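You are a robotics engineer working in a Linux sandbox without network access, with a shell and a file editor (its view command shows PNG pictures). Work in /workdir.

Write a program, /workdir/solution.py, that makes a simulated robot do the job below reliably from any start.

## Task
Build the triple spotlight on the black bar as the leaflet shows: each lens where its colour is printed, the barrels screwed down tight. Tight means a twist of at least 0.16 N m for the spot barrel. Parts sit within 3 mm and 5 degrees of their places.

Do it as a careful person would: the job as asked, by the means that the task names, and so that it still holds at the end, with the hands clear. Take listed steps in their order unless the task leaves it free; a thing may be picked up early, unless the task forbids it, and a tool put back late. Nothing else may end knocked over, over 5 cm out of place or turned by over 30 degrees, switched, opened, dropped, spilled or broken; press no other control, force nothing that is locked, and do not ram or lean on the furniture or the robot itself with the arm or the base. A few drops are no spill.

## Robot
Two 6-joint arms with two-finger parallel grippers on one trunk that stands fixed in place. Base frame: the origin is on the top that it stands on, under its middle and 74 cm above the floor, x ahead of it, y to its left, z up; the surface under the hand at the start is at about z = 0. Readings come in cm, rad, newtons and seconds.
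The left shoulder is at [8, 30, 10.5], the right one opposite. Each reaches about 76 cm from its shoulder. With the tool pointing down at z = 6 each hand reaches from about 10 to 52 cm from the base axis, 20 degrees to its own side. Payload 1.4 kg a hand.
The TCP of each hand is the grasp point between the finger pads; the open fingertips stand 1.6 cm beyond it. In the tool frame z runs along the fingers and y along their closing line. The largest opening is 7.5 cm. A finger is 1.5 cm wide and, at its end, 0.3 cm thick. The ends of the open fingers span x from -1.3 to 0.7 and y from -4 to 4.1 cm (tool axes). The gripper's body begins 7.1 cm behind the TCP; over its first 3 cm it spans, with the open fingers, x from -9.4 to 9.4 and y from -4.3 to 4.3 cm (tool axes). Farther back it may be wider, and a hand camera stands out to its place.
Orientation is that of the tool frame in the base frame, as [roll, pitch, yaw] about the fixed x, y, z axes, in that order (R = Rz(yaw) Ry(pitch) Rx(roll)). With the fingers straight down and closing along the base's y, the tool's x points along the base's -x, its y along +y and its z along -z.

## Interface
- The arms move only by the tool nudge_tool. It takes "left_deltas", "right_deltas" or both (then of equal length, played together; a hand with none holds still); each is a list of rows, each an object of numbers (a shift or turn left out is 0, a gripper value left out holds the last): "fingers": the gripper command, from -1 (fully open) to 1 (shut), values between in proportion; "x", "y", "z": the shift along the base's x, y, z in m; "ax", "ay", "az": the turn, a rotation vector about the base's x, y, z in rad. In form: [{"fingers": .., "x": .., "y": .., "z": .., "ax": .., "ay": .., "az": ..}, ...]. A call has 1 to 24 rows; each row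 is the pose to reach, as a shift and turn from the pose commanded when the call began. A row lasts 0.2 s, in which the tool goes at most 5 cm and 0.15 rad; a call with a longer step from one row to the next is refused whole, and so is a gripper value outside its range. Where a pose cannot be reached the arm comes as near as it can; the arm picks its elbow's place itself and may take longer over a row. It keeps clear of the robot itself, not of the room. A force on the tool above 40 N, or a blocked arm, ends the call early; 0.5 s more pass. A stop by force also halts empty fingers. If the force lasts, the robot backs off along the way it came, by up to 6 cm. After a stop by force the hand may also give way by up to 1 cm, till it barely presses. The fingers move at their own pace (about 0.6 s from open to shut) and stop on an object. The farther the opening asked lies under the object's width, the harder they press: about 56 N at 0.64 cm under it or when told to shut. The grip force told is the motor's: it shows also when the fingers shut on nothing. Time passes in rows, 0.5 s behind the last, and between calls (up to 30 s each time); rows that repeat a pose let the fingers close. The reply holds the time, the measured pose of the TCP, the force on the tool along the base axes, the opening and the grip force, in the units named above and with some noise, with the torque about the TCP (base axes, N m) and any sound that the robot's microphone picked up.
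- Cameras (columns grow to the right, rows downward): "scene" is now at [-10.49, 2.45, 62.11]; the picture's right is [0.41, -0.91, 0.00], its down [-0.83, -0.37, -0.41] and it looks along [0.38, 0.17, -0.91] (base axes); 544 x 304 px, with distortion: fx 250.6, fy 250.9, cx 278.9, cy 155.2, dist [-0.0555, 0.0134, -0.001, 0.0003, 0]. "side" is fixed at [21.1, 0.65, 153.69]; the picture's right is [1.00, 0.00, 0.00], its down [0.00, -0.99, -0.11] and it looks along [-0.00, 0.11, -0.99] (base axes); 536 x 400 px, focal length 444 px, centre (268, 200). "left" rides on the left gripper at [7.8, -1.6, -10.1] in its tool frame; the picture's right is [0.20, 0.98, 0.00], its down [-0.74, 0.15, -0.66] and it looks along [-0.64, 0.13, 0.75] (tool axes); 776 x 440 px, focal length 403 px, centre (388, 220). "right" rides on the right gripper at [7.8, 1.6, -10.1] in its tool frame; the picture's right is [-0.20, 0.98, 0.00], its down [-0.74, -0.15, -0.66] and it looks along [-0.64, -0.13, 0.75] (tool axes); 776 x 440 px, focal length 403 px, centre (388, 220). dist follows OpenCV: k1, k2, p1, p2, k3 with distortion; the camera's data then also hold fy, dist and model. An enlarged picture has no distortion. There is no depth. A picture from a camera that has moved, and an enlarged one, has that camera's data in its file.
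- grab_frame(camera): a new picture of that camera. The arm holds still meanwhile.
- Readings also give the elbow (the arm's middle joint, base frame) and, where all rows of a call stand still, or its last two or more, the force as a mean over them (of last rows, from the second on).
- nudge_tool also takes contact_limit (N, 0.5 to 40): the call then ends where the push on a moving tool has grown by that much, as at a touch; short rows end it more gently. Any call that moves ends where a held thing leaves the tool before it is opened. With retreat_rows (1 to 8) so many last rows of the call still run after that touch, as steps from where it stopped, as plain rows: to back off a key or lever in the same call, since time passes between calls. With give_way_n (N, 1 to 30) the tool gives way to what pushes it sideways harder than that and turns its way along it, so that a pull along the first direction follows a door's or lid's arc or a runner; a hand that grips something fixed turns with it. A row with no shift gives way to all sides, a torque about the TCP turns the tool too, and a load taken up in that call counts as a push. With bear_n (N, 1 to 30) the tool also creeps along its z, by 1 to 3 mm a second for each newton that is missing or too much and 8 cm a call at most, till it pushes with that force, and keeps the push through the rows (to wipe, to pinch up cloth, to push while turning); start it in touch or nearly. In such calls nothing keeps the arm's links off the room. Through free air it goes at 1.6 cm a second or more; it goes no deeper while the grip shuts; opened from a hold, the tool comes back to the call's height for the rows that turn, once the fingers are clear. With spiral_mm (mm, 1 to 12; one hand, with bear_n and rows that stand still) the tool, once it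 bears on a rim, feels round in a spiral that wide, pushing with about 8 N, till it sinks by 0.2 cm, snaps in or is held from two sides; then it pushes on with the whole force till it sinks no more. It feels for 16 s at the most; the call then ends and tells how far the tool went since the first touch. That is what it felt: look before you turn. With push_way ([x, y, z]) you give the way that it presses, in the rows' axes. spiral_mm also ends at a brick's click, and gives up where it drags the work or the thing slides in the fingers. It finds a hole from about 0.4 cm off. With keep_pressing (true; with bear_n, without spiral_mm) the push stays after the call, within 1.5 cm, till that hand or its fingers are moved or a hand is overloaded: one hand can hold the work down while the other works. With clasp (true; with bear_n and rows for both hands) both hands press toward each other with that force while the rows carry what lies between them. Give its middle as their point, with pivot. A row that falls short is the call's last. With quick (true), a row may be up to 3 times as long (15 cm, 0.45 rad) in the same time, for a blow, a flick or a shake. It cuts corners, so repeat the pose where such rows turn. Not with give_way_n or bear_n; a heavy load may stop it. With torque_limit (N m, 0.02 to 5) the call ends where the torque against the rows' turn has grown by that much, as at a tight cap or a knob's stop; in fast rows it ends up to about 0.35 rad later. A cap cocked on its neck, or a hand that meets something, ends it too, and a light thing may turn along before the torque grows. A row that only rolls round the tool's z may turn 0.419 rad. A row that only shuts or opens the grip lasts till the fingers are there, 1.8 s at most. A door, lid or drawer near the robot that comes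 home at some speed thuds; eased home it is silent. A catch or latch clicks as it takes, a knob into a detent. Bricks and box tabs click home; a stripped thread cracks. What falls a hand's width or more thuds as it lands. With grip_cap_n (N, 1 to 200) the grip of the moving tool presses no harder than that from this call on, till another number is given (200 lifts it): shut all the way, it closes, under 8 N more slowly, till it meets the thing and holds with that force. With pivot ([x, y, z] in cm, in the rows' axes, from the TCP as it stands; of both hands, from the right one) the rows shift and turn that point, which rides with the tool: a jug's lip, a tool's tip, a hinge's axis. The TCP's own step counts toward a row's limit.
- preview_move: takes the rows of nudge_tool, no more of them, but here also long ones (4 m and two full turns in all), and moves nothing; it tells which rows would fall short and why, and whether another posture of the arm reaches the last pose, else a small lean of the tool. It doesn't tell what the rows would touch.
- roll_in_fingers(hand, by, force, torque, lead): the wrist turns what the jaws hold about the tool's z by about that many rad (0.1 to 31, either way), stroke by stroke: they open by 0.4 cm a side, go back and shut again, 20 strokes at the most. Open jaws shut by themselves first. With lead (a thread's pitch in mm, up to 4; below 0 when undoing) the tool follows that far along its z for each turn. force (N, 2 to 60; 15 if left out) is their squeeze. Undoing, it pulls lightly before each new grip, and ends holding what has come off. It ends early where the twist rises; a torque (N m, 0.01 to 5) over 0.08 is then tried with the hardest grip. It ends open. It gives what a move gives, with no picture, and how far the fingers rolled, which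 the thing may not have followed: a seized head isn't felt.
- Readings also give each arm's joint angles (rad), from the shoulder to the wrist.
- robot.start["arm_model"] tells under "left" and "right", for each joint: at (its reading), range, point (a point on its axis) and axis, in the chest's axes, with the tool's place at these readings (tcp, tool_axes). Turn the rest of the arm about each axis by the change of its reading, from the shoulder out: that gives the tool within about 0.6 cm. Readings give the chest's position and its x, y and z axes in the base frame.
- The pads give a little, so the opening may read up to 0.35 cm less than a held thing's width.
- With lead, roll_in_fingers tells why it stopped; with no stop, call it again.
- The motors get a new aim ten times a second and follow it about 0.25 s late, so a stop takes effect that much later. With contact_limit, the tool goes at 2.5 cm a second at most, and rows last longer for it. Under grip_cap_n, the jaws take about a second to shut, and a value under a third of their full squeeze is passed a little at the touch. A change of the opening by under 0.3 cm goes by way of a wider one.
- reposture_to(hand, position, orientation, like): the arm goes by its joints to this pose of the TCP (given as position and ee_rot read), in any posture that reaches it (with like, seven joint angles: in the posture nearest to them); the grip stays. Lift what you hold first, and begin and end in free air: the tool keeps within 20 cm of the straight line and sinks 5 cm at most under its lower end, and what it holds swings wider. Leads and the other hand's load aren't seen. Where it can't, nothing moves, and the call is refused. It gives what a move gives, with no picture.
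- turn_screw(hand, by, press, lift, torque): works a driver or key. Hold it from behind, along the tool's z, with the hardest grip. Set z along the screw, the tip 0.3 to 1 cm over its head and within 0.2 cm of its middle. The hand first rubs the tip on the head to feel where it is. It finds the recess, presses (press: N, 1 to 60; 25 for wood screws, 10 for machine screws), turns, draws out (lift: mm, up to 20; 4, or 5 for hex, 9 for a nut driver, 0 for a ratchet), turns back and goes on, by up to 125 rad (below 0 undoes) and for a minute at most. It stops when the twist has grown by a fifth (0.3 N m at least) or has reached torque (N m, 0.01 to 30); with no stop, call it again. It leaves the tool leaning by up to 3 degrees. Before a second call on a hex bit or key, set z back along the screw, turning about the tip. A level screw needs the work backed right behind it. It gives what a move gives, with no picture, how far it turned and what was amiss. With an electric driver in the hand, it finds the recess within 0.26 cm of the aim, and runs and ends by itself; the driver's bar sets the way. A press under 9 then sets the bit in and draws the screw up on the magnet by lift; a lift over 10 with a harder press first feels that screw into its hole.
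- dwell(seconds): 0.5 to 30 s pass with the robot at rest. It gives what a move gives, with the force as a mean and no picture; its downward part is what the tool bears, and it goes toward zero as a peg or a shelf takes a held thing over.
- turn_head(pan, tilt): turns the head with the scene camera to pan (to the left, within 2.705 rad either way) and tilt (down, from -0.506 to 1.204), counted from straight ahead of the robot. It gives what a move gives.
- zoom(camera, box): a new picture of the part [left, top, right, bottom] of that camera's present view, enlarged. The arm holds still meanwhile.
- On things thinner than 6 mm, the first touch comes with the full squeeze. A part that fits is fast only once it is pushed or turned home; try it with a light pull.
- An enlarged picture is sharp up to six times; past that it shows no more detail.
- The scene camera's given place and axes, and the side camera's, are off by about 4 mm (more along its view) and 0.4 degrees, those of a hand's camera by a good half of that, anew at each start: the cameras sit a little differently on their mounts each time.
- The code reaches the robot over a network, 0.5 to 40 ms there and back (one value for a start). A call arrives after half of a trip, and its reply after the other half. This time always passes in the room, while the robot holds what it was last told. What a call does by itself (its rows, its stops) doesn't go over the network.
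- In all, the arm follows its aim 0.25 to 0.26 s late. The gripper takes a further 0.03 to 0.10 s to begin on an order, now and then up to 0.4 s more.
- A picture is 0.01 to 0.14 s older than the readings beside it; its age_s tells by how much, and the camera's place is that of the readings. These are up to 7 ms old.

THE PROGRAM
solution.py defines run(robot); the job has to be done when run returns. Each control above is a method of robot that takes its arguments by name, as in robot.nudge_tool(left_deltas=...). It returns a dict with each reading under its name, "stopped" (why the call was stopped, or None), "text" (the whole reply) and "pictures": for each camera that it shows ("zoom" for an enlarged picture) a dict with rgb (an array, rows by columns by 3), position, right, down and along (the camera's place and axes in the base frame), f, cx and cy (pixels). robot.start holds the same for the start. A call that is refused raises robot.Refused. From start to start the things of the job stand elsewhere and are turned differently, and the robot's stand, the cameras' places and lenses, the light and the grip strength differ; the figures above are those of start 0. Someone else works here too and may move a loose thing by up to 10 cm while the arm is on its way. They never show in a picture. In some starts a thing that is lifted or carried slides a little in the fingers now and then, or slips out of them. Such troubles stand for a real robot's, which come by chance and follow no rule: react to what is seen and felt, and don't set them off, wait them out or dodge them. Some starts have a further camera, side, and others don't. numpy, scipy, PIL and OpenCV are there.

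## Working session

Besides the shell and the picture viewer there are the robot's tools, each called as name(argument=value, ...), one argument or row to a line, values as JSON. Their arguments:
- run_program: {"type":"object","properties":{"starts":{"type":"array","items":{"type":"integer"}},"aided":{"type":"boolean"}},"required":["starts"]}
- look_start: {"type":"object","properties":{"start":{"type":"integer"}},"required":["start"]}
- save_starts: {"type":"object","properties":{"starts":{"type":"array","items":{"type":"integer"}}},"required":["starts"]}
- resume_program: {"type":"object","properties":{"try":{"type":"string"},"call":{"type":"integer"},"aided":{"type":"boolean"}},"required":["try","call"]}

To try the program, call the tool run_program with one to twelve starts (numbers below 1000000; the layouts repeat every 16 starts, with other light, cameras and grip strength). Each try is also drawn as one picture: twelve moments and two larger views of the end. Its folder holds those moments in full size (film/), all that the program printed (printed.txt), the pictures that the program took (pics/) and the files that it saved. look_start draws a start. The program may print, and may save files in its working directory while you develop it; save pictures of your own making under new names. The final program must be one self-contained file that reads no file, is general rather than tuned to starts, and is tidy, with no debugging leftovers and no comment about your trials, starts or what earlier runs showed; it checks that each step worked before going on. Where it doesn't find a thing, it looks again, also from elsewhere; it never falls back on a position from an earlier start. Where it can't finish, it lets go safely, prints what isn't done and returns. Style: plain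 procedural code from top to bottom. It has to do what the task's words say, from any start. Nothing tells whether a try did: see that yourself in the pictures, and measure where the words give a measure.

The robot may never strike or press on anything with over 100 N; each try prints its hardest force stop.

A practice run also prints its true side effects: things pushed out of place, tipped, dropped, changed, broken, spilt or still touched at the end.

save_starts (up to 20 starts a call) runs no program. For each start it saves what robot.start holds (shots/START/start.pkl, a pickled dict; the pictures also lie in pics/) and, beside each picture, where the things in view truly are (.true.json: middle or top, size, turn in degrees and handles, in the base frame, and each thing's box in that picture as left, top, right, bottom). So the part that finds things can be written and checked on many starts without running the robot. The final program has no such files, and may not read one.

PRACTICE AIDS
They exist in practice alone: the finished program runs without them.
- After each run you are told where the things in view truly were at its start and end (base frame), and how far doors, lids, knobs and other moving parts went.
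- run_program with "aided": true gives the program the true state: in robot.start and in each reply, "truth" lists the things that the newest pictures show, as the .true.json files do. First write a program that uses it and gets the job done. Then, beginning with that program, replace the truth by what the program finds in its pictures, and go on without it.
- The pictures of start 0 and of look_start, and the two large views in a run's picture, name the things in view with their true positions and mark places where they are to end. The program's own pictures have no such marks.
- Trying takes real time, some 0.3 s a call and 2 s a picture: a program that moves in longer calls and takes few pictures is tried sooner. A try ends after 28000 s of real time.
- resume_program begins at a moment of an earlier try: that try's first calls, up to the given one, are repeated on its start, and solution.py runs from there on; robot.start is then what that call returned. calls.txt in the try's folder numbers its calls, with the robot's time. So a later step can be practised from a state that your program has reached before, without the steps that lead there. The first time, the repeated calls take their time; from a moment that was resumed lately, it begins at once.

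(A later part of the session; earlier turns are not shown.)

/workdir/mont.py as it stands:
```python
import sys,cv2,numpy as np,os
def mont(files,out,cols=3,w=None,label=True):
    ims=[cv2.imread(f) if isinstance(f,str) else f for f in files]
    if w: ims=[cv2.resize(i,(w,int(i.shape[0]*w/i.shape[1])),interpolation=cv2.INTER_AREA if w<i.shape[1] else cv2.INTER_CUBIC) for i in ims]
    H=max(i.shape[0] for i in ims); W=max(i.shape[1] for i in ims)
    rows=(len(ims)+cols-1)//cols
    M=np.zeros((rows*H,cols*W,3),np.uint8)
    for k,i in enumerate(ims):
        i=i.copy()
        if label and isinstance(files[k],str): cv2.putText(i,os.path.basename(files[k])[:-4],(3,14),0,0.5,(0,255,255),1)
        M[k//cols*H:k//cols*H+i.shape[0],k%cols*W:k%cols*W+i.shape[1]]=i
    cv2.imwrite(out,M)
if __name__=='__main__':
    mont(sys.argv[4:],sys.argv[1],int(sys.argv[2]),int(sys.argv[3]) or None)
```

run_program(
  starts=[320,321,322,323,324,325,326,327,328,329,330,332],
  aided=false,
)

```text
start 320: the program ran to its end; ended at 388 s after 176 calls; force stops 0; side effects: none; picture: runs/038_start320/film.png
truly, at the start (base frame, cm): ceiling bar middle [19.3, 4.7, 1.7], turned -72.0 degrees; heat sink middle [21.3, 26.6, 1.8], turned 123.0 degrees; led module middle [38.0, 10.1, 0.6], turned 9.0 degrees; reflector cup middle [16.0, 60.3, 1.2], turned 44.0 degrees; amber lens middle [33.3, 2.7, 0.6], turned 124.0 degrees; heat sink middle [15.4, 44.1, 1.8], turned 149.0 degrees; led module middle [38.4, 33.1, 0.6], turned 156.0 degrees; reflector cup middle [32.0, 58.9, 1.2], turned 44.0 degrees; white lens middle [33.1, -32.8, 0.6], turned 10.0 degrees; heat sink middle [32.2, 48.1, 1.8], turned -61.0 degrees; led module middle [46.6, 54.0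, 0.6], turned 130.0 degrees; reflector cup middle [40.0, 23.6, 1.2], turned 110.0 degrees; blue lens middle [39.0, -18.4, 0.6], turned -171.0 degrees; spot barrel middle [4.8, -12.8, 3.5], turned -66.0 degrees; spot barrel middle [16.8, -20.5, 3.5], turned -125.0 degrees; spot barrel middle [43.1, -2.9, 3.5], turned -85.0 degrees
truly, at the end (base frame, cm): ceiling bar middle [19.3, 4.7, 1.7], turned -72.0 degrees; heat sink middle [21.3, 26.6, 1.8], turned 123.0 degrees; led module middle [38.0, 10.1, 0.6], turned 9.0 degrees; reflector cup middle [16.0, 60.3, 1.2], turned 44.0 degrees; amber lens middle [33.3, 2.7, 0.6], turned 124.0 degrees; heat sink middle [19.3, 4.7, 4.2], turned 108.0 degrees; led module middle [38.4, 33.1, 0.6], turned 156.0 degrees; reflector cup middle [32.0, 58.9, 1.2], turned 44.0 degrees; white lens middle [33.1, -32.8, 0.6], turned 10.0 degrees; heat sink middle [5.1, 55.3, 1.9], turned -48.0 degrees; led module middle [46.6, 54.0, 0.6], turned 130.0 degrees; reflector cup middle [40.0, 23.6, 1.2], turned 110.0 degrees; blue lens middle [39.0, -18.4, 0.6], turned -171.0 degrees; spot barrel middle [4.8, -12.8, 3.5], turned -66.0 degrees; spot barrel middle [16.8, -20.5, 3.5], turned -125.0 degrees; spot barrel middle [43.1, -2.9, 3.5], turned -85.0 degrees
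progress 0 missing {}
laid down sink lean 1.10 at [ 6.3 56.3  4.4]
Looking again, as probe.
progress 1 missing {('sink', None): 1}
probe done

start 321: the program ran to its end; ended at 395 s after 242 calls; force stops 0; side effects: none; picture: runs/038_start321/film.png
truly, at the start (base frame, cm): ceiling bar middle [26.9, -1.8, 1.7], turned -92.0 degrees; heat sink middle [39.0, 4.7, 1.8], turned -116.0 degrees; led module middle [45.0, 37.8, 0.6], turned -84.0 degrees; reflector cup middle [37.6, -11.0, 1.2], turned 57.0 degrees; amber lens middle [35.5, -49.4, 0.6], turned 76.0 degrees; heat sink middle [50.0, 16.0, 1.8], turned 132.0 degrees; led module middle [17.6, 18.9, 0.6], turned 16.0 degrees; reflector cup middle [35.8, 42.3, 1.2], turned -127.0 degrees; white lens middle [15.2, -38.7, 0.6], turned 10.0 degrees; heat sink middle [23.4, 33.8, 1.8], turned -26.0 degrees; led module middle [16.8, -3.7, 0.6], turned 50.0 degrees; reflector cup middle [34.1, 25.6, 1.2], turned 116.0 degrees; blue lens middle [35.2, -24.4, 0.6], turned 4.0 degrees; spot barrel middle [48.6, -55.5, 3.5], turned -153.0 degrees; spot barrel middle [5.7, -51.2, 3.5], turned -179.0 degrees; spot barrel middle [37.1, -38.3, 3.5], turned 122.0 degrees
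truly, at the end (base frame, cm): ceiling bar middle [26.9, -1.8, 1.7], turned -92.0 degrees; heat sink middle [39.0, 4.7, 1.8], turned -116.0 degrees; led module middle [45.0, 37.8, 0.6], turned -84.0 degrees; reflector cup middle [37.6, -11.0, 1.2], turned 57.0 degrees; amber lens middle [35.5, -49.4, 0.6], turned 76.0 degrees; heat sink middle [38.6, 17.4, 2.1], turned 144.0 degrees; led module middle [17.6, 18.9, 0.6], turned 16.0 degrees; reflector cup middle [35.8, 42.3, 1.2], turned -127.0 degrees; white lens middle [15.2, -38.7, 0.6], turned 10.0 degrees; heat sink middle [23.4, 33.8, 1.8], turned -26.0 degrees; led module middle [16.8, -3.7, 0.6], turned 50.0 degrees; reflector cup middle [34.1, 25.6, 1.2], turned 116.0 degrees; blue lens middle [35.2, -24.4, 0.6], turned 4.0 degrees; spot barrel middle [48.6, -55.5, 3.5], turned -153.0 degrees; spot barrel middle [5.7, -51.2, 3.5], turned -179.0 degrees; spot barrel middle [37.1, -38.3, 3.5], turned 122.0 degrees
progress 0 missing {}
laid down sink lean 1.10 at [38.1 16.3  4.4]
Looking again, as probe.
Looking again, as a sink is no longer where it was.
Looking again, as a sink is no longer where it was.
Looking again, as a sink is no longer where it was.
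Looking again, as a sink is no longer where it was.
gave up
probe done

start 322: the program ran to its end; ended at 350 s after 230 calls; force stops 0; side effects: none; picture: runs/038_start322/film.png
truly, at the start (base frame, cm): ceiling bar middle [38.9, 0.9, 1.7], turned 67.0 degrees; heat sink middle [25.1, 34.8, 1.8], turned 173.0 degrees; led module middle [46.4, 41.6, 0.6], turned 156.0 degrees; reflector cup middle [34.5, 47.2, 1.2], turned 93.0 degrees; amber lens middle [29.7, -25.5, 0.6], turned 163.0 degrees; heat sink middle [17.9, 34.4, 1.8], turned 153.0 degrees; led module middle [35.0, 39.6, 0.6], turned -14.0 degrees; reflector cup middle [34.7, 25.2, 1.2], turned -96.0 degrees; white lens middle [21.5, -24.6, 0.6], turned 24.0 degrees; heat sink middle [26.1, 43.4, 1.8], turned -49.0 degrees; led module middle [17.1, 16.7, 0.6], turned -167.0 degrees; reflector cup middle [43.5, 22.8, 1.2], turned 164.0 degrees; blue lens middle [45.2, -23.4, 0.6], turned 59.0 degrees; spot barrel middle [41.3, -31.1, 3.5], turned 173.0 degrees; spot barrel middle [14.9, -12.3, 3.5], turned 96.0 degrees; spot barrel middle [47.1, -47.6, 3.5], turned -21.0 degrees
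truly, at the end (base frame, cm): ceiling bar middle [38.9, 0.9, 1.7], turned 67.0 degrees; heat sink middle [25.1, 34.8, 1.8], turned 173.0 degrees; led module middle [46.4, 41.6, 0.6], turned 156.0 degrees; reflector cup middle [34.5, 47.2, 1.2], turned 93.0 degrees; amber lens middle [29.7, -25.5, 0.6], turned 163.0 degrees; heat sink middle [17.9, 34.4, 1.8], turned 153.0 degrees; led module middle [35.0, 39.6, 0.6], turned -14.0 degrees; reflector cup middle [34.7, 25.2, 1.2], turned -96.0 degrees; white lens middle [21.5, -24.6, 0.6], turned 24.0 degrees; heat sink middle [28.4, 14.0, 2.1], turned -38.0 degrees; led module middle [17.1, 16.7, 0.6], turned -167.0 degrees; reflector cup middle [43.5, 22.8, 1.2], turned 164.0 degrees; blue lens middle [45.2, -23.4, 0.6], turned 59.0 degrees; spot barrel middle [41.3, -31.1, 3.5], turned 173.0 degrees; spot barrel middle [14.9, -12.3, 3.5], turned 96.0 degrees; spot barrel middle [47.1, -47.6, 3.5], turned -21.0 degrees
progress 0 missing {}
laid down sink lean 0.90 at [30.  13.9  4.4]
Looking again, as probe.
Looking again, as a sink is no longer where it was.
Looking again, as a sink is no longer where it was.
Looking again, as a sink is no longer where it was.
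Looking again, as a sink is no longer where it was.
gave up
probe done

start 323: the program ran to its end; ended at 279 s after 164 calls; force stops 0; side effects: none; picture: runs/038_start323/film.png
truly, at the start (base frame, cm): ceiling bar middle [31.8, -17.9, 1.7], turned -89.0 degrees; heat sink middle [6.5, -13.0, 1.8], turned -29.0 degrees; led module middle [24.5, 8.3, 0.6], turned 17.0 degrees; reflector cup middle [41.0, 29.8, 1.2], turned 169.0 degrees; amber lens middle [48.1, -49.0, 0.6], turned 98.0 degrees; heat sink middle [40.8, 7.0, 1.8], turned 167.0 degrees; led module middle [42.7, -11.9, 0.6], turned 92.0 degrees; reflector cup middle [51.6, 13.9, 1.2], turned -32.0 degrees; white lens middle [26.2, -40.3, 0.6], turned 80.0 degrees; heat sink middle [15.3, -4.2, 1.8], turned -92.0 degrees; led module middle [36.1, 13.8, 0.6], turned -61.0 degrees; reflector cup middle [29.5, 25.7, 1.2], turned -28.0 degrees; blue lens middle [41.1, -32.6, 0.6], turned 67.0 degrees; spot barrel middle [14.7, -16.7, 3.5], turned 77.0 degrees; spot barrel middle [13.1, -51.0, 3.5], turned -15.0 degrees; spot barrel middle [42.0, -22.2, 3.5], turned 15.0 degrees
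truly, at the end (base frame, cm): ceiling bar middle [31.8, -17.9, 1.7], turned -89.0 degrees; heat sink middle [6.5, -13.0, 1.8], turned -29.0 degrees; led module middle [24.5, 8.3, 0.6], turned 17.0 degrees; reflector cup middle [41.0, 29.8, 1.2], turned 169.0 degrees; amber lens middle [48.1, -49.0, 0.6], turned 98.0 degrees; heat sink middle [40.8, 7.0, 1.8], turned 167.0 degrees; led module middle [42.7, -11.9, 0.6], turned 92.0 degrees; reflector cup middle [51.6, 13.9, 1.2], turned -32.0 degrees; white lens middle [26.2, -40.3, 0.6], turned 80.0 degrees; heat sink middle [31.7, -7.9, 4.2], turned -89.0 degrees; led module middle [36.1, 13.8, 0.6], turned -61.0 degrees; reflector cup middle [29.5, 25.7, 1.2], turned -28.0 degrees; blue lens middle [41.1, -32.6, 0.6], turned 67.0 degrees; spot barrel middle [14.7, -16.7, 3.5], turned 77.0 degrees; spot barrel middle [13.1, -51.0, 3.5], turned -15.0 degrees; spot barrel middle [42.0, -22.2, 3.5], turned 15.0 degrees
progress 0 missing {}
laid down sink lean 1.10 at [22.2 18.4  4.5]
Looking again, as probe.
Looking again, as a sink is no longer where it was.
progress 1 missing {}
probe done

start 324: the program ran to its end; ended at 390 s after 178 calls; force stops 0; side effects: none; picture: runs/038_start324/film.png
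truly, at the start (base frame, cm): ceiling bar middle [33.8, -17.4, 1.7], turned -93.0 degrees; heat sink middle [43.1, 11.0, 1.8], turned 95.0 degrees; led module middle [22.8, -2.5, 0.6], turned 17.0 degrees; reflector cup middle [20.1, -13.8, 1.2], turned -3.0 degrees; amber lens middle [34.7, -45.6, 0.6], turned -158.0 degrees; heat sink middle [49.8, 16.7, 1.8], turned -77.0 degrees; led module middle [5.4, 15.0, 0.6], turned 12.0 degrees; reflector cup middle [33.6, 22.3, 1.2], turned -114.0 degrees; white lens middle [52.2, -46.3, 0.6], turned 67.0 degrees; heat sink middle [35.8, 13.4, 1.8], turned 14.0 degrees; led module middle [41.1, 2.7, 0.6], turned -54.0 degrees; reflector cup middle [14.3, 13.7, 1.2], turned -157.0 degrees; blue lens middle [12.5, -16.5, 0.6], turned 86.0 degrees; spot barrel middle [45.7, -13.5, 3.5], turned 94.0 degrees; spot barrel middle [29.9, -58.6, 3.5], turned -1.0 degrees; spot barrel middle [44.5, -33.5, 3.5], turned -17.0 degrees
truly, at the end (base frame, cm): ceiling bar middle [33.8, -17.4, 1.7], turned -93.0 degrees; heat sink middle [43.1, 11.0, 1.8], turned 95.0 degrees; led module middle [22.8, -2.5, 0.6], turned 17.0 degrees; reflector cup middle [20.1, -13.8, 1.2], turned -3.0 degrees; amber lens middle [34.7, -45.6, 0.6], turned -158.0 degrees; heat sink middle [34.4, -7.4, 4.2], turned -94.0 degrees; led module middle [5.4, 15.0, 0.6], turned 12.0 degrees; reflector cup middle [33.6, 22.3, 1.2], turned -114.0 degrees; white lens middle [52.2, -46.3, 0.6], turned 67.0 degrees; heat sink middle [28.2, 11.0, 2.1], turned 107.0 degrees; led module middle [41.1, 2.7, 0.6], turned -54.0 degrees; reflector cup middle [14.3, 13.7, 1.2], turned -157.0 degrees; blue lens middle [12.5, -16.5, 0.6], turned 86.0 degrees; spot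 barrel middle [45.7, -13.5, 3.5], turned 94.0 degrees; spot barrel middle [29.9, -58.6, 3.5], turned -1.0 degrees; spot barrel middle [44.5, -33.5, 3.5], turned -17.0 degrees
progress 0 missing {}
laid down sink lean 1.10 at [26.5 11.9  4.3]
Looking again, as probe.
progress 1 missing {('sink', None): 1}
probe done

start 325: the program ran to its end; ended at 289 s after 159 calls; force stops 0; side effects: none; picture: runs/038_start325/film.png
truly, at the start (base frame, cm): ceiling bar middle [31.0, -16.5, 1.7], turned -91.0 degrees; heat sink middle [41.6, -11.3, 1.8], turned -74.0 degrees; led module middle [45.4, -3.0, 0.6], turned -77.0 degrees; reflector cup middle [34.2, 11.7, 1.2], turned 152.0 degrees; amber lens middle [42.4, -28.2, 0.6], turned -45.0 degrees; heat sink middle [39.9, 23.4, 1.8], turned 8.0 degrees; led module middle [22.2, 4.1, 0.6], turned 103.0 degrees; reflector cup middle [13.1, -8.3, 1.2], turned 93.0 degrees; white lens middle [37.0, -39.2, 0.6], turned 144.0 degrees; heat sink middle [50.9, 16.4, 1.8], turned -23.0 degrees; led module middle [29.5, 3.0, 0.6], turned 11.0 degrees; reflector cup middle [30.4, 25.1, 1.2], turned -30.0 degrees; blue lens middle [24.3, -65.9, 0.6], turned -162.0 degrees; spot barrel middle [46.5, -43.1, 3.5], turned -155.0 degrees; spot barrel middle [35.7, -59.4, 3.5], turned 96.0 degrees; spot barrel middle [21.0, -40.3, 3.5], turned -104.0 degrees
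truly, at the end (base frame, cm): ceiling bar middle [31.0, -16.5, 1.7], turned -91.0 degrees; heat sink middle [41.6, -11.3, 1.8], turned -74.0 degrees; led module middle [45.4, -3.0, 0.6], turned -77.0 degrees; reflector cup middle [34.2, 11.7, 1.2], turned 152.0 degrees; amber lens middle [42.4, -28.2, 0.6], turned -45.0 degrees; heat sink middle [30.8, -26.6, 4.2], turned -92.0 degrees; led module middle [22.2, 4.1, 0.6], turned 103.0 degrees; reflector cup middle [13.1, -8.3, 1.2], turned 93.0 degrees; white lens middle [37.0, -39.2, 0.6], turned 144.0 degrees; heat sink middle [50.9, 16.4, 1.8], turned -23.0 degrees; led module middle [29.5, 3.0, 0.6], turned 11.0 degrees; reflector cup middle [30.4, 25.1, 1.2], turned -30.0 degrees; blue lens middle [24.3, -65.9, 0.6], turned -162.0 degrees; spot barrel middle [46.5, -43.1, 3.5], turned -155.0 degrees; spot barrel middle [35.7, -59.4, 3.5], turned 96.0 degrees; spot barrel middle [21.0, -40.3, 3.5], turned -104.0 degrees
progress 0 missing {}
laid down sink lean 0.90 at [26.3 34.   4.5]
Looking again, as probe.
progress 1 missing {}
probe done

start 326: the program ran to its end; ended at 396 s after 179 calls; force stops 0; side effects: none; picture: runs/038_start326/film.png
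truly, at the start (base frame, cm): ceiling bar middle [31.5, -6.5, 1.7], turned -90.0 degrees; heat sink middle [47.9, 29.6, 1.8], turned -146.0 degrees; led module middle [19.2, -13.1, 0.6], turned 128.0 degrees; reflector cup middle [25.3, 44.0, 1.2], turned 74.0 degrees; amber lens middle [16.9, -22.1, 0.6], turned 2.0 degrees; heat sink middle [19.6, -3.9, 1.8], turned 161.0 degrees; led module middle [42.4, 1.0, 0.6], turned 0.0 degrees; reflector cup middle [27.8, 17.8, 1.2], turned -165.0 degrees; white lens middle [39.5, -40.6, 0.6], turned -40.0 degrees; heat sink middle [28.1, 25.4, 1.8], turned 160.0 degrees; led module middle [14.3, 15.2, 0.6], turned 17.0 degrees; reflector cup middle [16.6, 27.6, 1.2], turned -133.0 degrees; blue lens middle [30.1, -40.1, 0.6], turned -145.0 degrees; spot barrel middle [41.7, -9.9, 3.5], turned -107.0 degrees; spot barrel middle [32.3, -30.0, 3.5], turned -27.0 degrees; spot barrel middle [40.7, -27.4, 3.5], turned 1.0 degrees
truly, at the end (base frame, cm): ceiling bar middle [31.5, -6.5, 1.7], turned -90.0 degrees; heat sink middle [17.7, 3.7, 2.1], turned -163.0 degrees; led module middle [19.2, -13.1, 0.6], turned 128.0 degrees; reflector cup middle [25.3, 44.0, 1.2], turned 74.0 degrees; amber lens middle [16.9, -22.1, 0.6], turned 2.0 degrees; heat sink middle [31.5, -16.5, 4.2], turned 92.0 degrees; led module middle [42.4, 1.0, 0.6], turned 0.0 degrees; reflector cup middle [27.8, 17.8, 1.2], turned -165.0 degrees; white lens middle [39.5, -40.6, 0.6], turned -40.0 degrees; heat sink middle [28.1, 25.4, 1.8], turned 160.0 degrees; led module middle [14.3, 15.2, 0.6], turned 17.0 degrees; reflector cup middle [16.6, 27.6, 1.2], turned -133.0 degrees; blue lens middle [30.1, -40.1, 0.6], turned -145.0 degrees;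 spot barrel middle [41.7, -9.9, 3.5], turned -107.0 degrees; spot barrel middle [32.3, -30.0, 3.5], turned -27.0 degrees; spot barrel middle [40.7, -27.4, 3.5], turned 1.0 degrees
progress 0 missing {}
laid down sink lean 0.90 at [18.2  5.7  4.4]
Looking again, as probe.
progress 1 missing {('sink', None): 1}
probe done

start 327: the program ran to its end; ended at 395 s after 177 calls; force stops 0; side effects: none; picture: runs/038_start327/film.png
truly, at the start (base frame, cm): ceiling bar middle [36.9, -1.4, 1.7], turned -105.0 degrees; heat sink middle [21.6, 52.1, 1.8], turned -162.0 degrees; led module middle [19.0, 17.1, 0.6], turned 42.0 degrees; reflector cup middle [41.9, 27.8, 1.2], turned 135.0 degrees; amber lens middle [20.1, -22.9, 0.6], turned 85.0 degrees; heat sink middle [21.6, 42.9, 1.8], turned -163.0 degrees; led module middle [40.5, 50.6, 0.6], turned 140.0 degrees; reflector cup middle [37.8, 41.6, 1.2], turned -93.0 degrees; white lens middle [36.7, -39.1, 0.6], turned 98.0 degrees; heat sink middle [26.6, 34.1, 1.8], turned 137.0 degrees; led module middle [46.6, 38.9, 0.6], turned -139.0 degrees; reflector cup middle [23.7, 24.2, 1.2], turned 1.0 degrees; blue lens middle [46.8, -32.1, 0.6], turned 79.0 degrees; spot barrel middle [21.5, 6.5, 3.5], turned -12.0 degrees; spot barrel middle [33.2, -30.1, 3.5], turned -131.0 degrees; spot barrel middle [21.8, -44.4, 3.5], turned 0.0 degrees
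truly, at the end (base frame, cm): ceiling bar middle [36.9, -1.4, 1.7], turned -105.0 degrees; heat sink middle [21.3, 49.9, 2.1], turned -116.0 degrees; led module middle [19.0, 17.1, 0.6], turned 42.0 degrees; reflector cup middle [41.9, 27.8, 1.2], turned 135.0 degrees; amber lens middle [20.1, -22.9, 0.6], turned 85.0 degrees; heat sink middle [21.6, 42.9, 1.8], turned -163.0 degrees; led module middle [40.5, 50.6, 0.6], turned 140.0 degrees; reflector cup middle [37.8, 41.6, 1.2], turned -93.0 degrees; white lens middle [36.7, -39.1, 0.6], turned 98.0 degrees; heat sink middle [39.4, 8.3, 4.2], turned 74.0 degrees; led module middle [46.6, 38.9, 0.6], turned -139.0 degrees; reflector cup middle [23.7, 24.2, 1.2], turned 1.0 degrees; blue lens middle [46.8, -32.1, 0.6], turned 79.0 degrees; spot barrel middle [21.5, 6.5, 3.5], turned -12.0 degrees; spot barrel middle [33.2, -30.1, 3.5], turned -131.0 degrees; spot barrel middle [21.8, -44.4, 3.5], turned 0.0 degrees
progress 0 missing {}
laid down sink lean 0.90 at [20.1 54.1  4.4]
Looking again, as probe.
progress 1 missing {('sink', None): 1}
probe done

start 328: the program ran to its end; ended at 537 s after 236 calls; force stops 0; side effects: none; picture: runs/038_start328/film.png
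truly, at the start (base frame, cm): ceiling bar middle [31.6, -12.9, 1.7], turned 96.0 degrees; heat sink middle [20.4, 19.7, 1.8], turned 165.0 degrees; led module middle [46.5, -0.4, 0.6], turned 159.0 degrees; reflector cup middle [23.6, 32.6, 1.2], turned -100.0 degrees; amber lens middle [33.6, -35.1, 0.6], turned 118.0 degrees; heat sink middle [30.0, 24.6, 1.8], turned 111.0 degrees; led module middle [47.7, 40.8, 0.6], turned 96.0 degrees; reflector cup middle [16.0, 2.1, 1.2], turned 137.0 degrees; white lens middle [29.3, -48.1, 0.6], turned 26.0 degrees; heat sink middle [38.3, 26.5, 1.8], turned -77.0 degrees; led module middle [45.1, 20.9, 0.6], turned -89.0 degrees; reflector cup middle [30.5, 14.5, 1.2], turned -79.0 degrees; blue lens middle [16.4, -17.0, 0.6], turned 33.0 degrees; spot barrel middle [43.1, -29.0, 3.5], turned -170.0 degrees; spot barrel middle [44.8, -19.1, 3.5], turned 109.0 degrees; spot barrel middle [55.1, -38.7, 3.5], turned -53.0 degrees
truly, at the end (base frame, cm): ceiling bar middle [31.6, -12.9, 1.7], turned 96.0 degrees; heat sink middle [20.4, 19.7, 1.8], turned 165.0 degrees; led module middle [46.5, -0.4, 0.6], turned 159.0 degrees; reflector cup middle [23.6, 32.6, 1.2], turned -100.0 degrees; amber lens middle [33.6, -35.1, 0.6], turned 118.0 degrees; heat sink middle [30.0, 24.6, 1.8], turned 111.0 degrees; led module middle [47.7, 40.8, 0.6], turned 96.0 degrees; reflector cup middle [16.0, 2.1, 1.2], turned 137.0 degrees; white lens middle [29.3, -48.1, 0.6], turned 26.0 degrees; heat sink middle [30.6, -2.9, 4.2], turned 96.0 degrees; led module middle [45.1, 20.9, 0.6], turned -89.0 degrees; reflector cup middle [14.6, -47.2, 1.2], turned 170.0 degrees; blue lens middle [16.4, -17.0, 0.6], turned 33.0 degrees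; spot barrel middle [43.1, -29.0, 3.5], turned -170.0 degrees; spot barrel middle [44.8, -19.1, 3.5], turned 109.0 degrees; spot barrel middle [55.1, -38.7, 3.5], turned -53.0 degrees
progress 0 missing {}
laid down sink lean 0.90 at [ 16.2 -48.2   4.4]
Looking again, as probe.
Looking again, as a sink is no longer where it was.
progress 1 missing {}
probe done

start 329: the program ran to its end; ended at 202 s after 129 calls; force stops 0; side effects: none; picture: runs/038_start329/film.png
truly, at the start (base frame, cm): ceiling bar middle [33.2, 6.1, 1.7], turned 90.0 degrees; heat sink middle [13.3, 10.8, 1.8], turned -142.0 degrees; led module middle [42.4, 35.0, 0.6], turned -67.0 degrees; reflector cup middle [19.3, 19.5, 1.2], turned 18.0 degrees; amber lens middle [43.7, -11.9, 0.6], turned -137.0 degrees; heat sink middle [19.4, 52.1, 1.8], turned 160.0 degrees; led module middle [34.3, 46.4, 0.6], turned 169.0 degrees; reflector cup middle [19.3, 33.3, 1.2], turned -142.0 degrees; white lens middle [39.3, -46.7, 0.6], turned -99.0 degrees; heat sink middle [22.4, 7.5, 1.8], turned 4.0 degrees; led module middle [51.2, 41.2, 0.6], turned -107.0 degrees; reflector cup middle [63.0, 32.1, 1.2], turned 144.0 degrees; blue lens middle [20.9, -16.8, 0.6], turned 111.0 degrees; spot barrel middle [10.6, -4.4, 3.5], turned 28.0 degrees; spot barrel middle [44.6, -36.3, 3.5], turned -141.0 degrees; spot barrel middle [20.6, -41.0, 3.5], turned -60.0 degrees
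truly, at the end (base frame, cm): ceiling bar middle [33.2, 6.1, 1.7], turned 90.0 degrees; heat sink middle [13.3, 10.8, 1.8], turned -142.0 degrees; led module middle [42.4, 35.0, 0.6], turned -67.0 degrees; reflector cup middle [19.3, 19.5, 1.2], turned 18.0 degrees; amber lens middle [43.7, -11.9, 0.6], turned -137.0 degrees; heat sink middle [19.4, 52.1, 1.8], turned 160.0 degrees; led module middle [34.3, 46.4, 0.6], turned 169.0 degrees; reflector cup middle [19.3, 33.3, 1.2], turned -142.0 degrees; white lens middle [39.3, -46.7, 0.6], turned -99.0 degrees; heat sink middle [33.3, -3.9, 4.2], turned 90.0 degrees; led module middle [51.2, 41.2, 0.6], turned -107.0 degrees; reflector cup middle [63.0, 32.1, 1.2], turned 144.0 degrees; blue lens middle [20.9, -16.8, 0.6], turned 111.0 degrees; spot barrel middle [10.6, -4.4, 3.5], turned 28.0 degrees; spot barrel middle [44.6, -36.3, 3.5], turned -141.0 degrees; spot barrel middle [20.6, -41.0, 3.5], turned -60.0 degrees
progress 0 missing {}
laid down sink lean 0.90 at [ 30.3 -24.1   4.4]
Looking again, as probe.
progress 1 missing {}
probe done

start 330: the program ran to its end; ended at 194 s after 132 calls; force stops 0; side effects: none; picture: runs/038_start330/film.png
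truly, at the start (base frame, cm): ceiling bar middle [31.8, -4.7, 1.7], turned -92.0 degrees; heat sink middle [44.5, 38.1, 1.8], turned 170.0 degrees; led module middle [19.1, -5.1, 0.6], turned -11.0 degrees; reflector cup middle [37.1, 17.7, 1.2], turned -121.0 degrees; amber lens middle [31.6, -60.3, 0.6], turned 20.0 degrees; heat sink middle [53.7, 14.2, 1.8], turned 73.0 degrees; led module middle [9.4, 16.5, 0.6], turned -68.0 degrees; reflector cup middle [45.0, -3.3, 1.2], turned -80.0 degrees; white lens middle [16.1, -16.3, 0.6], turned 14.0 degrees; heat sink middle [50.6, 30.8, 1.8], turned -46.0 degrees; led module middle [12.2, 39.2, 0.6], turned 126.0 degrees; reflector cup middle [21.8, 27.8, 1.2], turned -132.0 degrees; blue lens middle [33.7, -38.2, 0.6], turned -63.0 degrees; spot barrel middle [43.8, -28.0, 3.5], turned -62.0 degrees; spot barrel middle [40.8, -58.4, 3.5], turned 1.0 degrees; spot barrel middle [42.3, -18.6, 3.5], turned -152.0 degrees
truly, at the end (base frame, cm): ceiling bar middle [31.8, -4.7, 1.7], turned -92.0 degrees; heat sink middle [44.5, 38.1, 1.8], turned 170.0 degrees; led module middle [19.1, -5.1, 0.6], turned -11.0 degrees; reflector cup middle [37.1, 17.7, 1.2], turned -121.0 degrees; amber lens middle [31.6, -60.3, 0.6], turned 20.0 degrees; heat sink middle [53.7, 14.2, 1.8], turned 73.0 degrees; led module middle [9.4, 16.5, 0.6], turned -68.0 degrees; reflector cup middle [45.0, -3.3, 1.2], turned -80.0 degrees; white lens middle [16.1, -16.3, 0.6], turned 14.0 degrees; heat sink middle [31.4, -14.8, 4.2], turned -91.0 degrees; led module middle [12.2, 39.2, 0.6], turned 126.0 degrees; reflector cup middle [21.8, 27.8, 1.2], turned -132.0 degrees; blue lens middle [33.7, -38.2, 0.6], turned -63.0 degrees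; spot barrel middle [43.8, -28.0, 3.5], turned -62.0 degrees; spot barrel middle [40.8, -58.4, 3.5], turned 1.0 degrees; spot barrel middle [42.3, -18.6, 3.5], turned -152.0 degrees
progress 0 missing {}
laid down sink lean 0.90 at [17.8  7.7  4.4]
Looking again, as probe.
progress 1 missing {}
probe done

start 332: the program ran to its end; ended at 163 s after 117 calls; force stops 0; side effects: none; picture: runs/038_start332/film.png
truly, at the start (base frame, cm): ceiling bar middle [30.2, 3.6, 1.7], turned -83.0 degrees; heat sink middle [40.5, 43.6, 1.8], turned -80.0 degrees; led module middle [9.2, 15.4, 0.6], turned -141.0 degrees; reflector cup middle [37.9, 32.5, 1.2], turned 90.0 degrees; amber lens middle [37.0, -31.2, 0.6], turned -106.0 degrees; heat sink middle [55.7, 38.7, 1.8], turned -114.0 degrees; led module middle [15.2, 55.6, 0.6], turned 97.0 degrees; reflector cup middle [41.6, 10.5, 1.2], turned 171.0 degrees; white lens middle [44.4, -15.2, 0.6], turned 159.0 degrees; heat sink middle [30.5, 26.8, 1.8], turned -53.0 degrees; led module middle [26.4, 40.4, 0.6], turned -100.0 degrees; reflector cup middle [40.7, 23.9, 1.2], turned -164.0 degrees; blue lens middle [41.6, -5.2, 0.6], turned -25.0 degrees; spot barrel middle [52.9, -26.4, 3.5], turned -3.0 degrees; spot barrel middle [27.2, -21.7, 3.5], turned -154.0 degrees; spot barrel middle [12.8, -4.0, 3.5], turned 9.0 degrees
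truly, at the end (base frame, cm): ceiling bar middle [30.2, 3.6, 1.7], turned -83.0 degrees; heat sink middle [31.3, -6.4, 4.2], turned -83.0 degrees; led module middle [9.2, 15.4, 0.6], turned -141.0 degrees; reflector cup middle [37.9, 32.5, 1.2], turned 90.0 degrees; amber lens middle [37.0, -31.2, 0.6], turned -106.0 degrees; heat sink middle [55.7, 38.7, 1.8], turned -114.0 degrees; led module middle [15.2, 55.6, 0.6], turned 97.0 degrees; reflector cup middle [41.6, 10.5, 1.2], turned 171.0 degrees; white lens middle [44.4, -15.2, 0.6], turned 159.0 degrees; heat sink middle [30.5, 26.8, 1.8], turned -53.0 degrees; led module middle [26.4, 40.4, 0.6], turned -100.0 degrees; reflector cup middle [40.7, 23.9, 1.2], turned -164.0 degrees; blue lens middle [41.6, -5.2, 0.6], turned -25.0 degrees; spot barrel middle [52.9, -26.4, 3.5], turned -3.0 degrees; spot barrel middle [27.2, -21.7, 3.5], turned -154.0 degrees; spot barrel middle [12.8, -4.0, 3.5], turned 9.0 degrees
progress 0 missing {}
laid down sink lean 1.10 at [16.6  8.2  4.4]
Looking again, as probe.
progress 1 missing {}
probe done
```

```bash
cd /workdir; for s in 320 321 322 323 324 325 326 327 328 329 330 332; do echo == $s; awk '/odd_places|fit_tipped|approach|!!|mount|set_down/' runs/038_start$s/trace.txt | tail -n +4 | cut -c1-170 | head -16; done
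```

```text
== 320
  42  approach True
  85   odd_places [[4.0, 54.6, 2.2]]
  88   fit_tipped [ 4.  54.6  2.2] 0.62 [ 3.83 54.26  1.99] lean 0.81 toward -1.64 yaw -1.40
 143  approach left ('sink', None) at [14.6 44.1] seat 1 spot None cost 0.3 tilt 0 head 0.39->5.89  t=322 real=911
 147  approach True
 155  mount 
== 321
  49  approach True
  90   odd_places [[38.5, 17.7, 2.2]]
  93   fit_tipped [38.5 17.7  2.2] 0.69 [38.24 17.19  1.8 ] lean 0.71 toward -2.92 yaw 2.98
  93  approach left ('sink', None) at [39.4 17.4] seat 2 spot None cost 1.9 tilt -0.2 head 0.13->-1.31  t=110 real=475
  97   fit_tipped [38.2 17.2  1.8] 0.53 [37.6  15.99  2.11] lean 0.95 toward 3.04 yaw 3.14
  97   !! approach a sink is no longer where it was [cup 0.96]
 125   odd_places [[38.5, 17.6, 2.2]]
 128   fit_tipped [38.5 17.6  2.2] 0.66 [38.13 17.26  1.85] lean 0.71 toward -2.80 yaw -2.24
 128  approach left ('sink', None) at [39.2 17.7] seat 0 spot None cost 2.7 tilt 0.3 head 3.80->10.73  t=168 real=682
 132   fit_tipped [38.1 17.3  1.8] 0.47 [37.9  16.35  1.95] lean 0.66 toward -2.47 yaw -1.79
 132   !! approach a sink is no longer where it was [cup 0.98]
 161   odd_places [[38.4, 17.7, 2.2]]
 164   fit_tipped [38.4 17.7  2.2] 0.72 [38.14 16.85  1.73] lean 0.67 toward 2.98 yaw 3.00
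 164  approach left ('sink', None) at [39.3 16.7] seat 1 spot None cost 2.2 tilt 0 head 5.89->4.45  t=235 real=892
 168   fit_tipped [38.1 16.9  1.7] 0.50 [39.27 16.4   1.81] lean 0.84 toward -0.89 yaw -0.37
 168   !! approach a sink is no longer where it was []
== 322
  43  approach True
  85   odd_places [[28.8, 15.2, 2.2]]
  88   fit_tipped [28.8 15.2  2.2] 0.85 [28.21 14.53  1.97] lean 0.77 toward 1.24 yaw 1.55
  88  approach left ('sink', None) at [27.8 13.4] seat 2 spot None cost 2.1 tilt -0.2 head 4.45->4.06  t=93 real=426
  92   fit_tipped [28.2 14.5  2. ] 0.49 [28.59 14.07  2.11] lean 1.01 toward 1.20 yaw 1.28
  92   !! approach a sink is no longer where it was []
 121   odd_places [[29.2, 15.3, 2.2]]
 124   fit_tipped [29.2 15.3  2.2] 0.81 [28.19 14.52  2.02] lean 0.77 toward 1.22 yaw 1.98
 124  approach left ('sink', None) at [27.8 13.3] seat 1 spot None cost 1.6 tilt 0.2 head 1.18->0.39  t=153 real=658
 127   fit_tipped [28.2 14.5  2. ] 0.40 [28.55 13.81  1.92] lean 0.73 toward 1.00 yaw 1.36
 127   !! approach a sink is no longer where it was [led 0.90,cup 0.85]
 155   odd_places [[29.1, 15.4, 2.2]]
 158   fit_tipped [29.1 15.4  2.2] 0.83 [28.22 14.51  1.95] lean 0.76 toward 1.24 yaw 1.56
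 158  approach left ('sink', None) at [27.8 13.3] seat 0 spot [24.  0.  0.] cost 4.0 tilt 0.72 head 1.31->5.24  t=210 real=831
 161   fit_tipped [28.2 14.5  1.9] 0.55 [28.09 13.08  1.92] lean 0.85 toward 0.69 yaw 0.30
 161   !! approach a sink is no longer where it was [led 0.87,cup 0.67]
== 323
  43  approach True
  84   odd_places [[22.4, 17.5, 2.2]]
  87   fit_tipped [22.4 17.5  2.2] 0.83 [22.5  17.92  2.27] lean 0.97 toward 0.90 yaw 0.90
  87  approach left ('sink', None) at [21.6 16.8] seat 0 spot [16.  4.  0.] cost 3.3 tilt -0.5 head 4.06->6.28  t=91 real=408
  91   fit_tipped [22.5 17.9  2.3] 0.61 [22.13 17.42  1.9 ] lean 1.03 toward 1.08 yaw 1.04
  91   !! approach a sink is no longer where it was [led 0.95]
 120   odd_places [[22.3, 17.5, 2.2]]
 123   fit_tipped [22.3 17.5  2.2] 0.86 [22.5 17.9  2.3] lean 0.97 toward 0.90 yaw 0.91
 123  approach left ('sink', None) at [21.6 16.7] seat 2 spot None cost 5.2 tilt 0.45 head 0.92->4.71  t=157 real=642
 126   fit_tipped [22.5 17.9  2.3] 0.73 [22.12 17.43  1.84] lean 0.98 toward 0.89 yaw 0.90
 126  approach True
 135  mount 
== 324
  43  approach True
  85   odd_places []
 141  approach left ('sink', None) at [49.4 16.1] seat 2 spot None cost 1.0 tilt 0.2 head 5.89->11.91  t=314 real=981
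 146  approach True
 154  mount 
== 325
  55  approach True
  97   odd_places [[25.8, 34.8, 2.2]]
 100   fit_tipped [25.8 34.8  2.2] 0.81 [26.32 34.36  2.13] lean 0.97 toward -0.27 yaw -0.27
 100  approach left ('sink', None) at [24.9 34.7] seat 0 spot [14.  0.  0.] cost 4.7 tilt 0.6 head 6.15->11.26  t=132 real=539
 103   fit_tipped [26.3 34.4  2.1] 0.71 [26.47 34.89  2.5 ] lean 0.99 toward -0.32 yaw -0.32
 103  approach True
 110  set_down 
 123  approach right ('sink', None) at [14.7 -1.4] seat 0 spot None cost 0.1 tilt 0 head 0.26->6.41  t=212 real=759
 129  approach True
 135  mount 
== 326
  42  approach True
  86   odd_places [[18.3, 4.0, 2.2]]
  89   fit_tipped [18.3  4.   2.2] 0.63 [17.81  4.36  2.23] lean 1.08 toward -1.56 yaw -1.60
 146  approach right ('sink', None) at [19.9 -4. ] seat 0 spot None cost 0.1 tilt 0 head 1.18->6.28  t=330 real=920
 150  approach True
 157  mount 
== 327
  48  approach True
  89   odd_places []
 145  approach left ('sink', None) at [26.7 35.1] seat 2 spot None cost 0.2 tilt 0 head 0.13->5.37  t=332 real=890
 149  approach True
 155  mount 
== 328
  57   fit_tipped [31.  13.7  1.8] 0.51 [29.53 13.08  2.11] lean 1.02 toward -1.94 yaw -2.94
  57  approach False
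 153  approach right ('sink', None) at [ 27.7 -47.4] seat 1 spot None cost 0.1 tilt 0 head 5.76->6.41  t=367 real=1082
 157   fit_tipped [ 27.7 -47.4   1.8] 0.46 [ 29.   -47.32   1.81] lean 0.51 toward 2.37 yaw -2.66
 157   !! approach a sink is no longer where it was [lens 0.80]
 196  approach left ('sink', None) at [38.5 25.7] seat 2 spot None cost 0.3 tilt 0 head 0.39->3.40  t=450 real=1261
 200  approach True
 207  mount 
== 329
  49  approach True
  92  approach right ('sink', None) at [ 27.9 -22.3] seat 0 spot None cost 0.4 tilt 0 head 2.36->5.76  t=112 real=460
  96  approach True
 102  mount 
== 330
  45  approach True
  87  approach right ('sink', None) at [20.4 11.8] seat 0 spot None cost 0.3 tilt 0 head 5.63->6.81  t=99 real=394
  91  approach True
 112  mount 
== 332
  42  approach True
  83  approach right ('sink', None) at [12.9  7.7] seat 0 spot None cost 0.2 tilt 0 head 0.26->0.52  t=84 real=356
  87  approach True
  94  mount 
```

```bash
cd /workdir; sed -n 1,40p runs/038_start328/trace.txt | cut -c1-600; ls runs/038_start321/pics | head -80 | tr '\n' ' '
```

```text
   8  calibrate_mount left True [fingers 1.00]
  10  calibrate_mount right True [fingers 0.98]
  10  withdraw 
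  16  survey 
  51  survey [bar 0.98,lens 0.81] ['amber', 'white', 'blue'] [ 311.4 -135.7   -0.     0.     0.    96. ] [('barrel', 44, -19), ('barrel', 42, -29), ('barrel', 54, -39), ('lens', 16, -17), ('lens', 33, -35), ('sink', 21, 19), ('led', 46, -1), ('sink', 30, 24), ('led', 46, 20), ('led', 48, 40), ('sink', 39, 26), ('cup', 31, 14), ('cup', 24, 32), ('cup', 15, 2), ('lens', 29, -47)] {} [0, 0, 0]
  51  approach right ('sink', None) at [30.4 24. ] seat 0 spot None cost 0.7 tilt 0.72 head 1.18->1.18  t=75 real=269
  56   sight_part 0.6141581164201034 [sink 0.61] change [  4.6   0.2   0.   -0.    0.  -82.2] bias [ 0.4 -1.5  0.   0.   0.   2.6]
  57   fit_tipped [31.  13.7  1.8] 0.51 [29.53 13.08  2.11] lean 1.02 toward -1.94 yaw -2.94
  57  approach False
  57  pick_up 
  59   sight_part 0.5808495206630242 [sink 0.84,sink 0.58] change [ -0.2   4.4   0.    0.   -0.  -86.5] bias [ 0.8 -1.4 -0.   0.   0.   6.7]
  61   sight_part 0.7340279748927903 [sink 0.73] change [ -0.6   0.1  -0.   -0.    0.  -18.7] bias [ 1.  -1.1 -0.   0.   0.   6.7]
  62   sink_by 0.54 went 0.47 F [0.6, 0.3, 2.0]
  63   grip True 4.28
  70  withdraw 
  75  survey 
 153  survey [bar 0.98,cup 0.96,lens 0.80,cup 0.92,led 0.95,sink 0.90,barrel 0.85,barrel 0.91,lens 0.80,lens 0.83,led 0.95,cup 0.93,lens 0.77,cup 0.85,led 0.96,lens 0.82,sink 0.88,led 0.96,led 0.89,sink 0.89,barrel 0.88,led 0.94,cup 0.92,cup 0.92,led 0.92,sink 0.94,led 0.92,led 0.90,sink 0.91,cup 0.84,barrel 0.90,barrel 0.89,barrel 0.92] ['amber', 'white', 'blue'] [ 311.4 -135.7   -0.     0.     0.    96. ] [('barrel', 44, -20), ('barrel', 43, -30), ('barrel', 54, -39), ('lens', 16, -17), ('lens', 33, -35), ('led', 47, -1), ('sink', 21, 19), ('led', 48, 40), ('sink', 30, 24), ('sink', 28, -47)
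 153  approach right ('sink', None) at [ 27.7 -47.4] seat 1 spot None cost 0.1 tilt 0 head 5.76->6.41  t=367 real=1082
 156   sight_part 0.0 [sink 0.45] change [0. 0. 0. 0. 0. 0.] bias [ 0.8 -1.3 -0.   0.   0.   4.9]
 157   fit_tipped [ 27.7 -47.4   1.8] 0.46 [ 29.   -47.32   1.81] lean 0.51 toward 2.37 yaw -2.66
 157   !! approach a sink is no longer where it was [lens 0.80]
 157  withdraw 
 162  survey 
 196  survey [bar 0.98,cup 0.95,lens 0.81,cup 0.90] ['amber', 'white', 'blue'] [ 311.6 -135.8   -0.     0.     0.    96. ] [('barrel', 44, -19), ('barrel', 43, -30), ('barrel', 54, -39), ('lens', 16, -18), ('lens', 33, -35), ('led', 47, -1), ('sink', 21, 19), ('led', 45, 20), ('sink', 30, 24), ('led', 48, 40), ('sink', 39, 26), ('cup', 24, 32), ('cup', 16, 1), ('cup', 31, 14), ('cup', 15, -46), ('lens', 29, -47)] {} [0, 0, 0]
 196  approach left ('sink', None) at [38.5 25.7] seat 2 spot None cost 0.3 tilt 0 head 0.39->3.40  t=450 real=1261
 200   sight_part 0.913497543789405 [sink 0.91] change [-4.3 -0.1  0.  -0.  -0.  -3.7] bias [-1.3 -0.5  0.   0.   0.   1.5]
 200  approach True
 200  pick_up 
 202   sight_part 0.9357438546357693 [led 0.93,sink 0.94] change [-5.8 -1.1  0.  -0.  -0.  -1.2] bias [-0.  -0.2 -0.   0.   0.   0.7]
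 204   sight_part 0.9649686038848144 [sink 0.96] change [ 0.1 -0.1 -0.  -0.  -0.   0.2] bias [ 0.1 -0.2 -0.   0.   0.   0.3]
 205   sink_by 0.22 went 0.21 F [-0.4, -0.3, 1.2]
 206   grip True 4.1
 207  mount 
 211   measure [sink 0.96,bar 0.89] rel [-0.1  6.  42.  -0.4 -1.5  4. ] inhand [-0.   0.1  0.   0.  -0.   0.2] bias [ 0.6  0.   4.  -5.9 -2.  -3.7]
 213   measure [sink 0.94,bar 0.85] rel [ 0.7 -0.9 22.  -0.1  0.3  0.4] inhand [-0.   0.  -0.  -0.   0.   0.1] bias [ 0.7  0.   4.1 -6.  -1.8 -3.9]
 215   measure [sink 0.99,bar 0.84] rel [ 0.7 -0.1 11.8  0.5  0.2  0. ] inhand [ 0.  -0.1  0.1  0.  -0.  -0. ] bias [ 0.8 -0.   4.2 -6.  -1.7 -3.8]
 217   measure [sink 0.99,bar 0.80] rel [ 0.7  0.4 12.7  0.7  0.2  0. ] inhand [ 0.   0.  -0.   0.  -0.  -0.1] bias [ 0.8 -0.   4.2 -5.9 -1.6 -3.6]
 219   measure [sink 1.00,bar 0.79] rel [ 1.1  0.8 11.4  0.9  0.1 -0.1] inhand [ 0.  0. -0.  0. -0. -0.] bias [ 0.8 -0.   4.2 -6.1 -1.4 -3.8]
 221   measure [sink 1.00,bar 0.80] rel [ 0.   0.  12.8  0.8  0.3  0.2] inhand [ 0.  0. -0.  0. -0. -0.] bias [ 0.8 -0.1  4.2 -6.  -1.5 -3.7]
 222   sink_by 0.93 went 0.88 F [-0.1, -1.0, 1.5]
000_left.json 000_left.png 000_right.json 000_right.png 000_scene.json 000_scene.png 000_side.json 000_side.png 002_zoom.json 002_zoom.png 003_zoom.json 003_zoom.png 005_zoom.json 005_zoom.png 006_zoom.json 006_zoom.png 009_zoom.json 009_zoom.png 011_zoom.json 011_zoom.png 022_zoom.json 022_zoom.png 023_zoom.json 023_zoom.png 024_zoom.json 024_zoom.png 026_zoom.json 026_zoom.png 027_zoom.json 027_zoom.png 028_zoom.json 028_zoom.png 030_zoom.json 030_zoom.png 031_zoom.json 031_zoom.png 032_zoom.json 032_zoom.png 034_zoom.json 034_zoom.png 035_zoom.json 035_zoom.png 036_zoom.json 036_zoom.png 039_zoom.json 039_zoom.png 040_zoom.json 040_zoom.png 041_zoom.json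 041_zoom.png 043_scene.json 043_scene.png 044_zoom.json 044_zoom.png 047_zoom.json 047_zoom.png 052_zoom.json 052_zoom.png 058_zoom.json 058_zoom.png 059_zoom.json 059_zoom.png 062_zoom.json 062_zoom.png 064_zoom.json 064_zoom.png 085_zoom.json 085_zoom.png 086_zoom.json 086_zoom.png 087_zoom.json 087_zoom.png 089_zoom.json 089_zoom.png 090_zoom.json 090_zoom.png 091_zoom.json 091_zoom.png 093_zoom.json 093_zoom.png 
```

```bash
cd /workdir; python3 mont.py /tmp/m1.png 3 520 runs/038_start321/o0093.jpg runs/038_start321/o0097.jpg runs/038_start321/o0132.jpg runs/038_start322/o0088.jpg runs/038_start322/o0092.jpg runs/038_start322/o0127.jpg runs/038_start323/o0091.jpg runs/038_start320/o0088.jpg runs/038_start326/o0089.jpg
```

```text
(no output)
```

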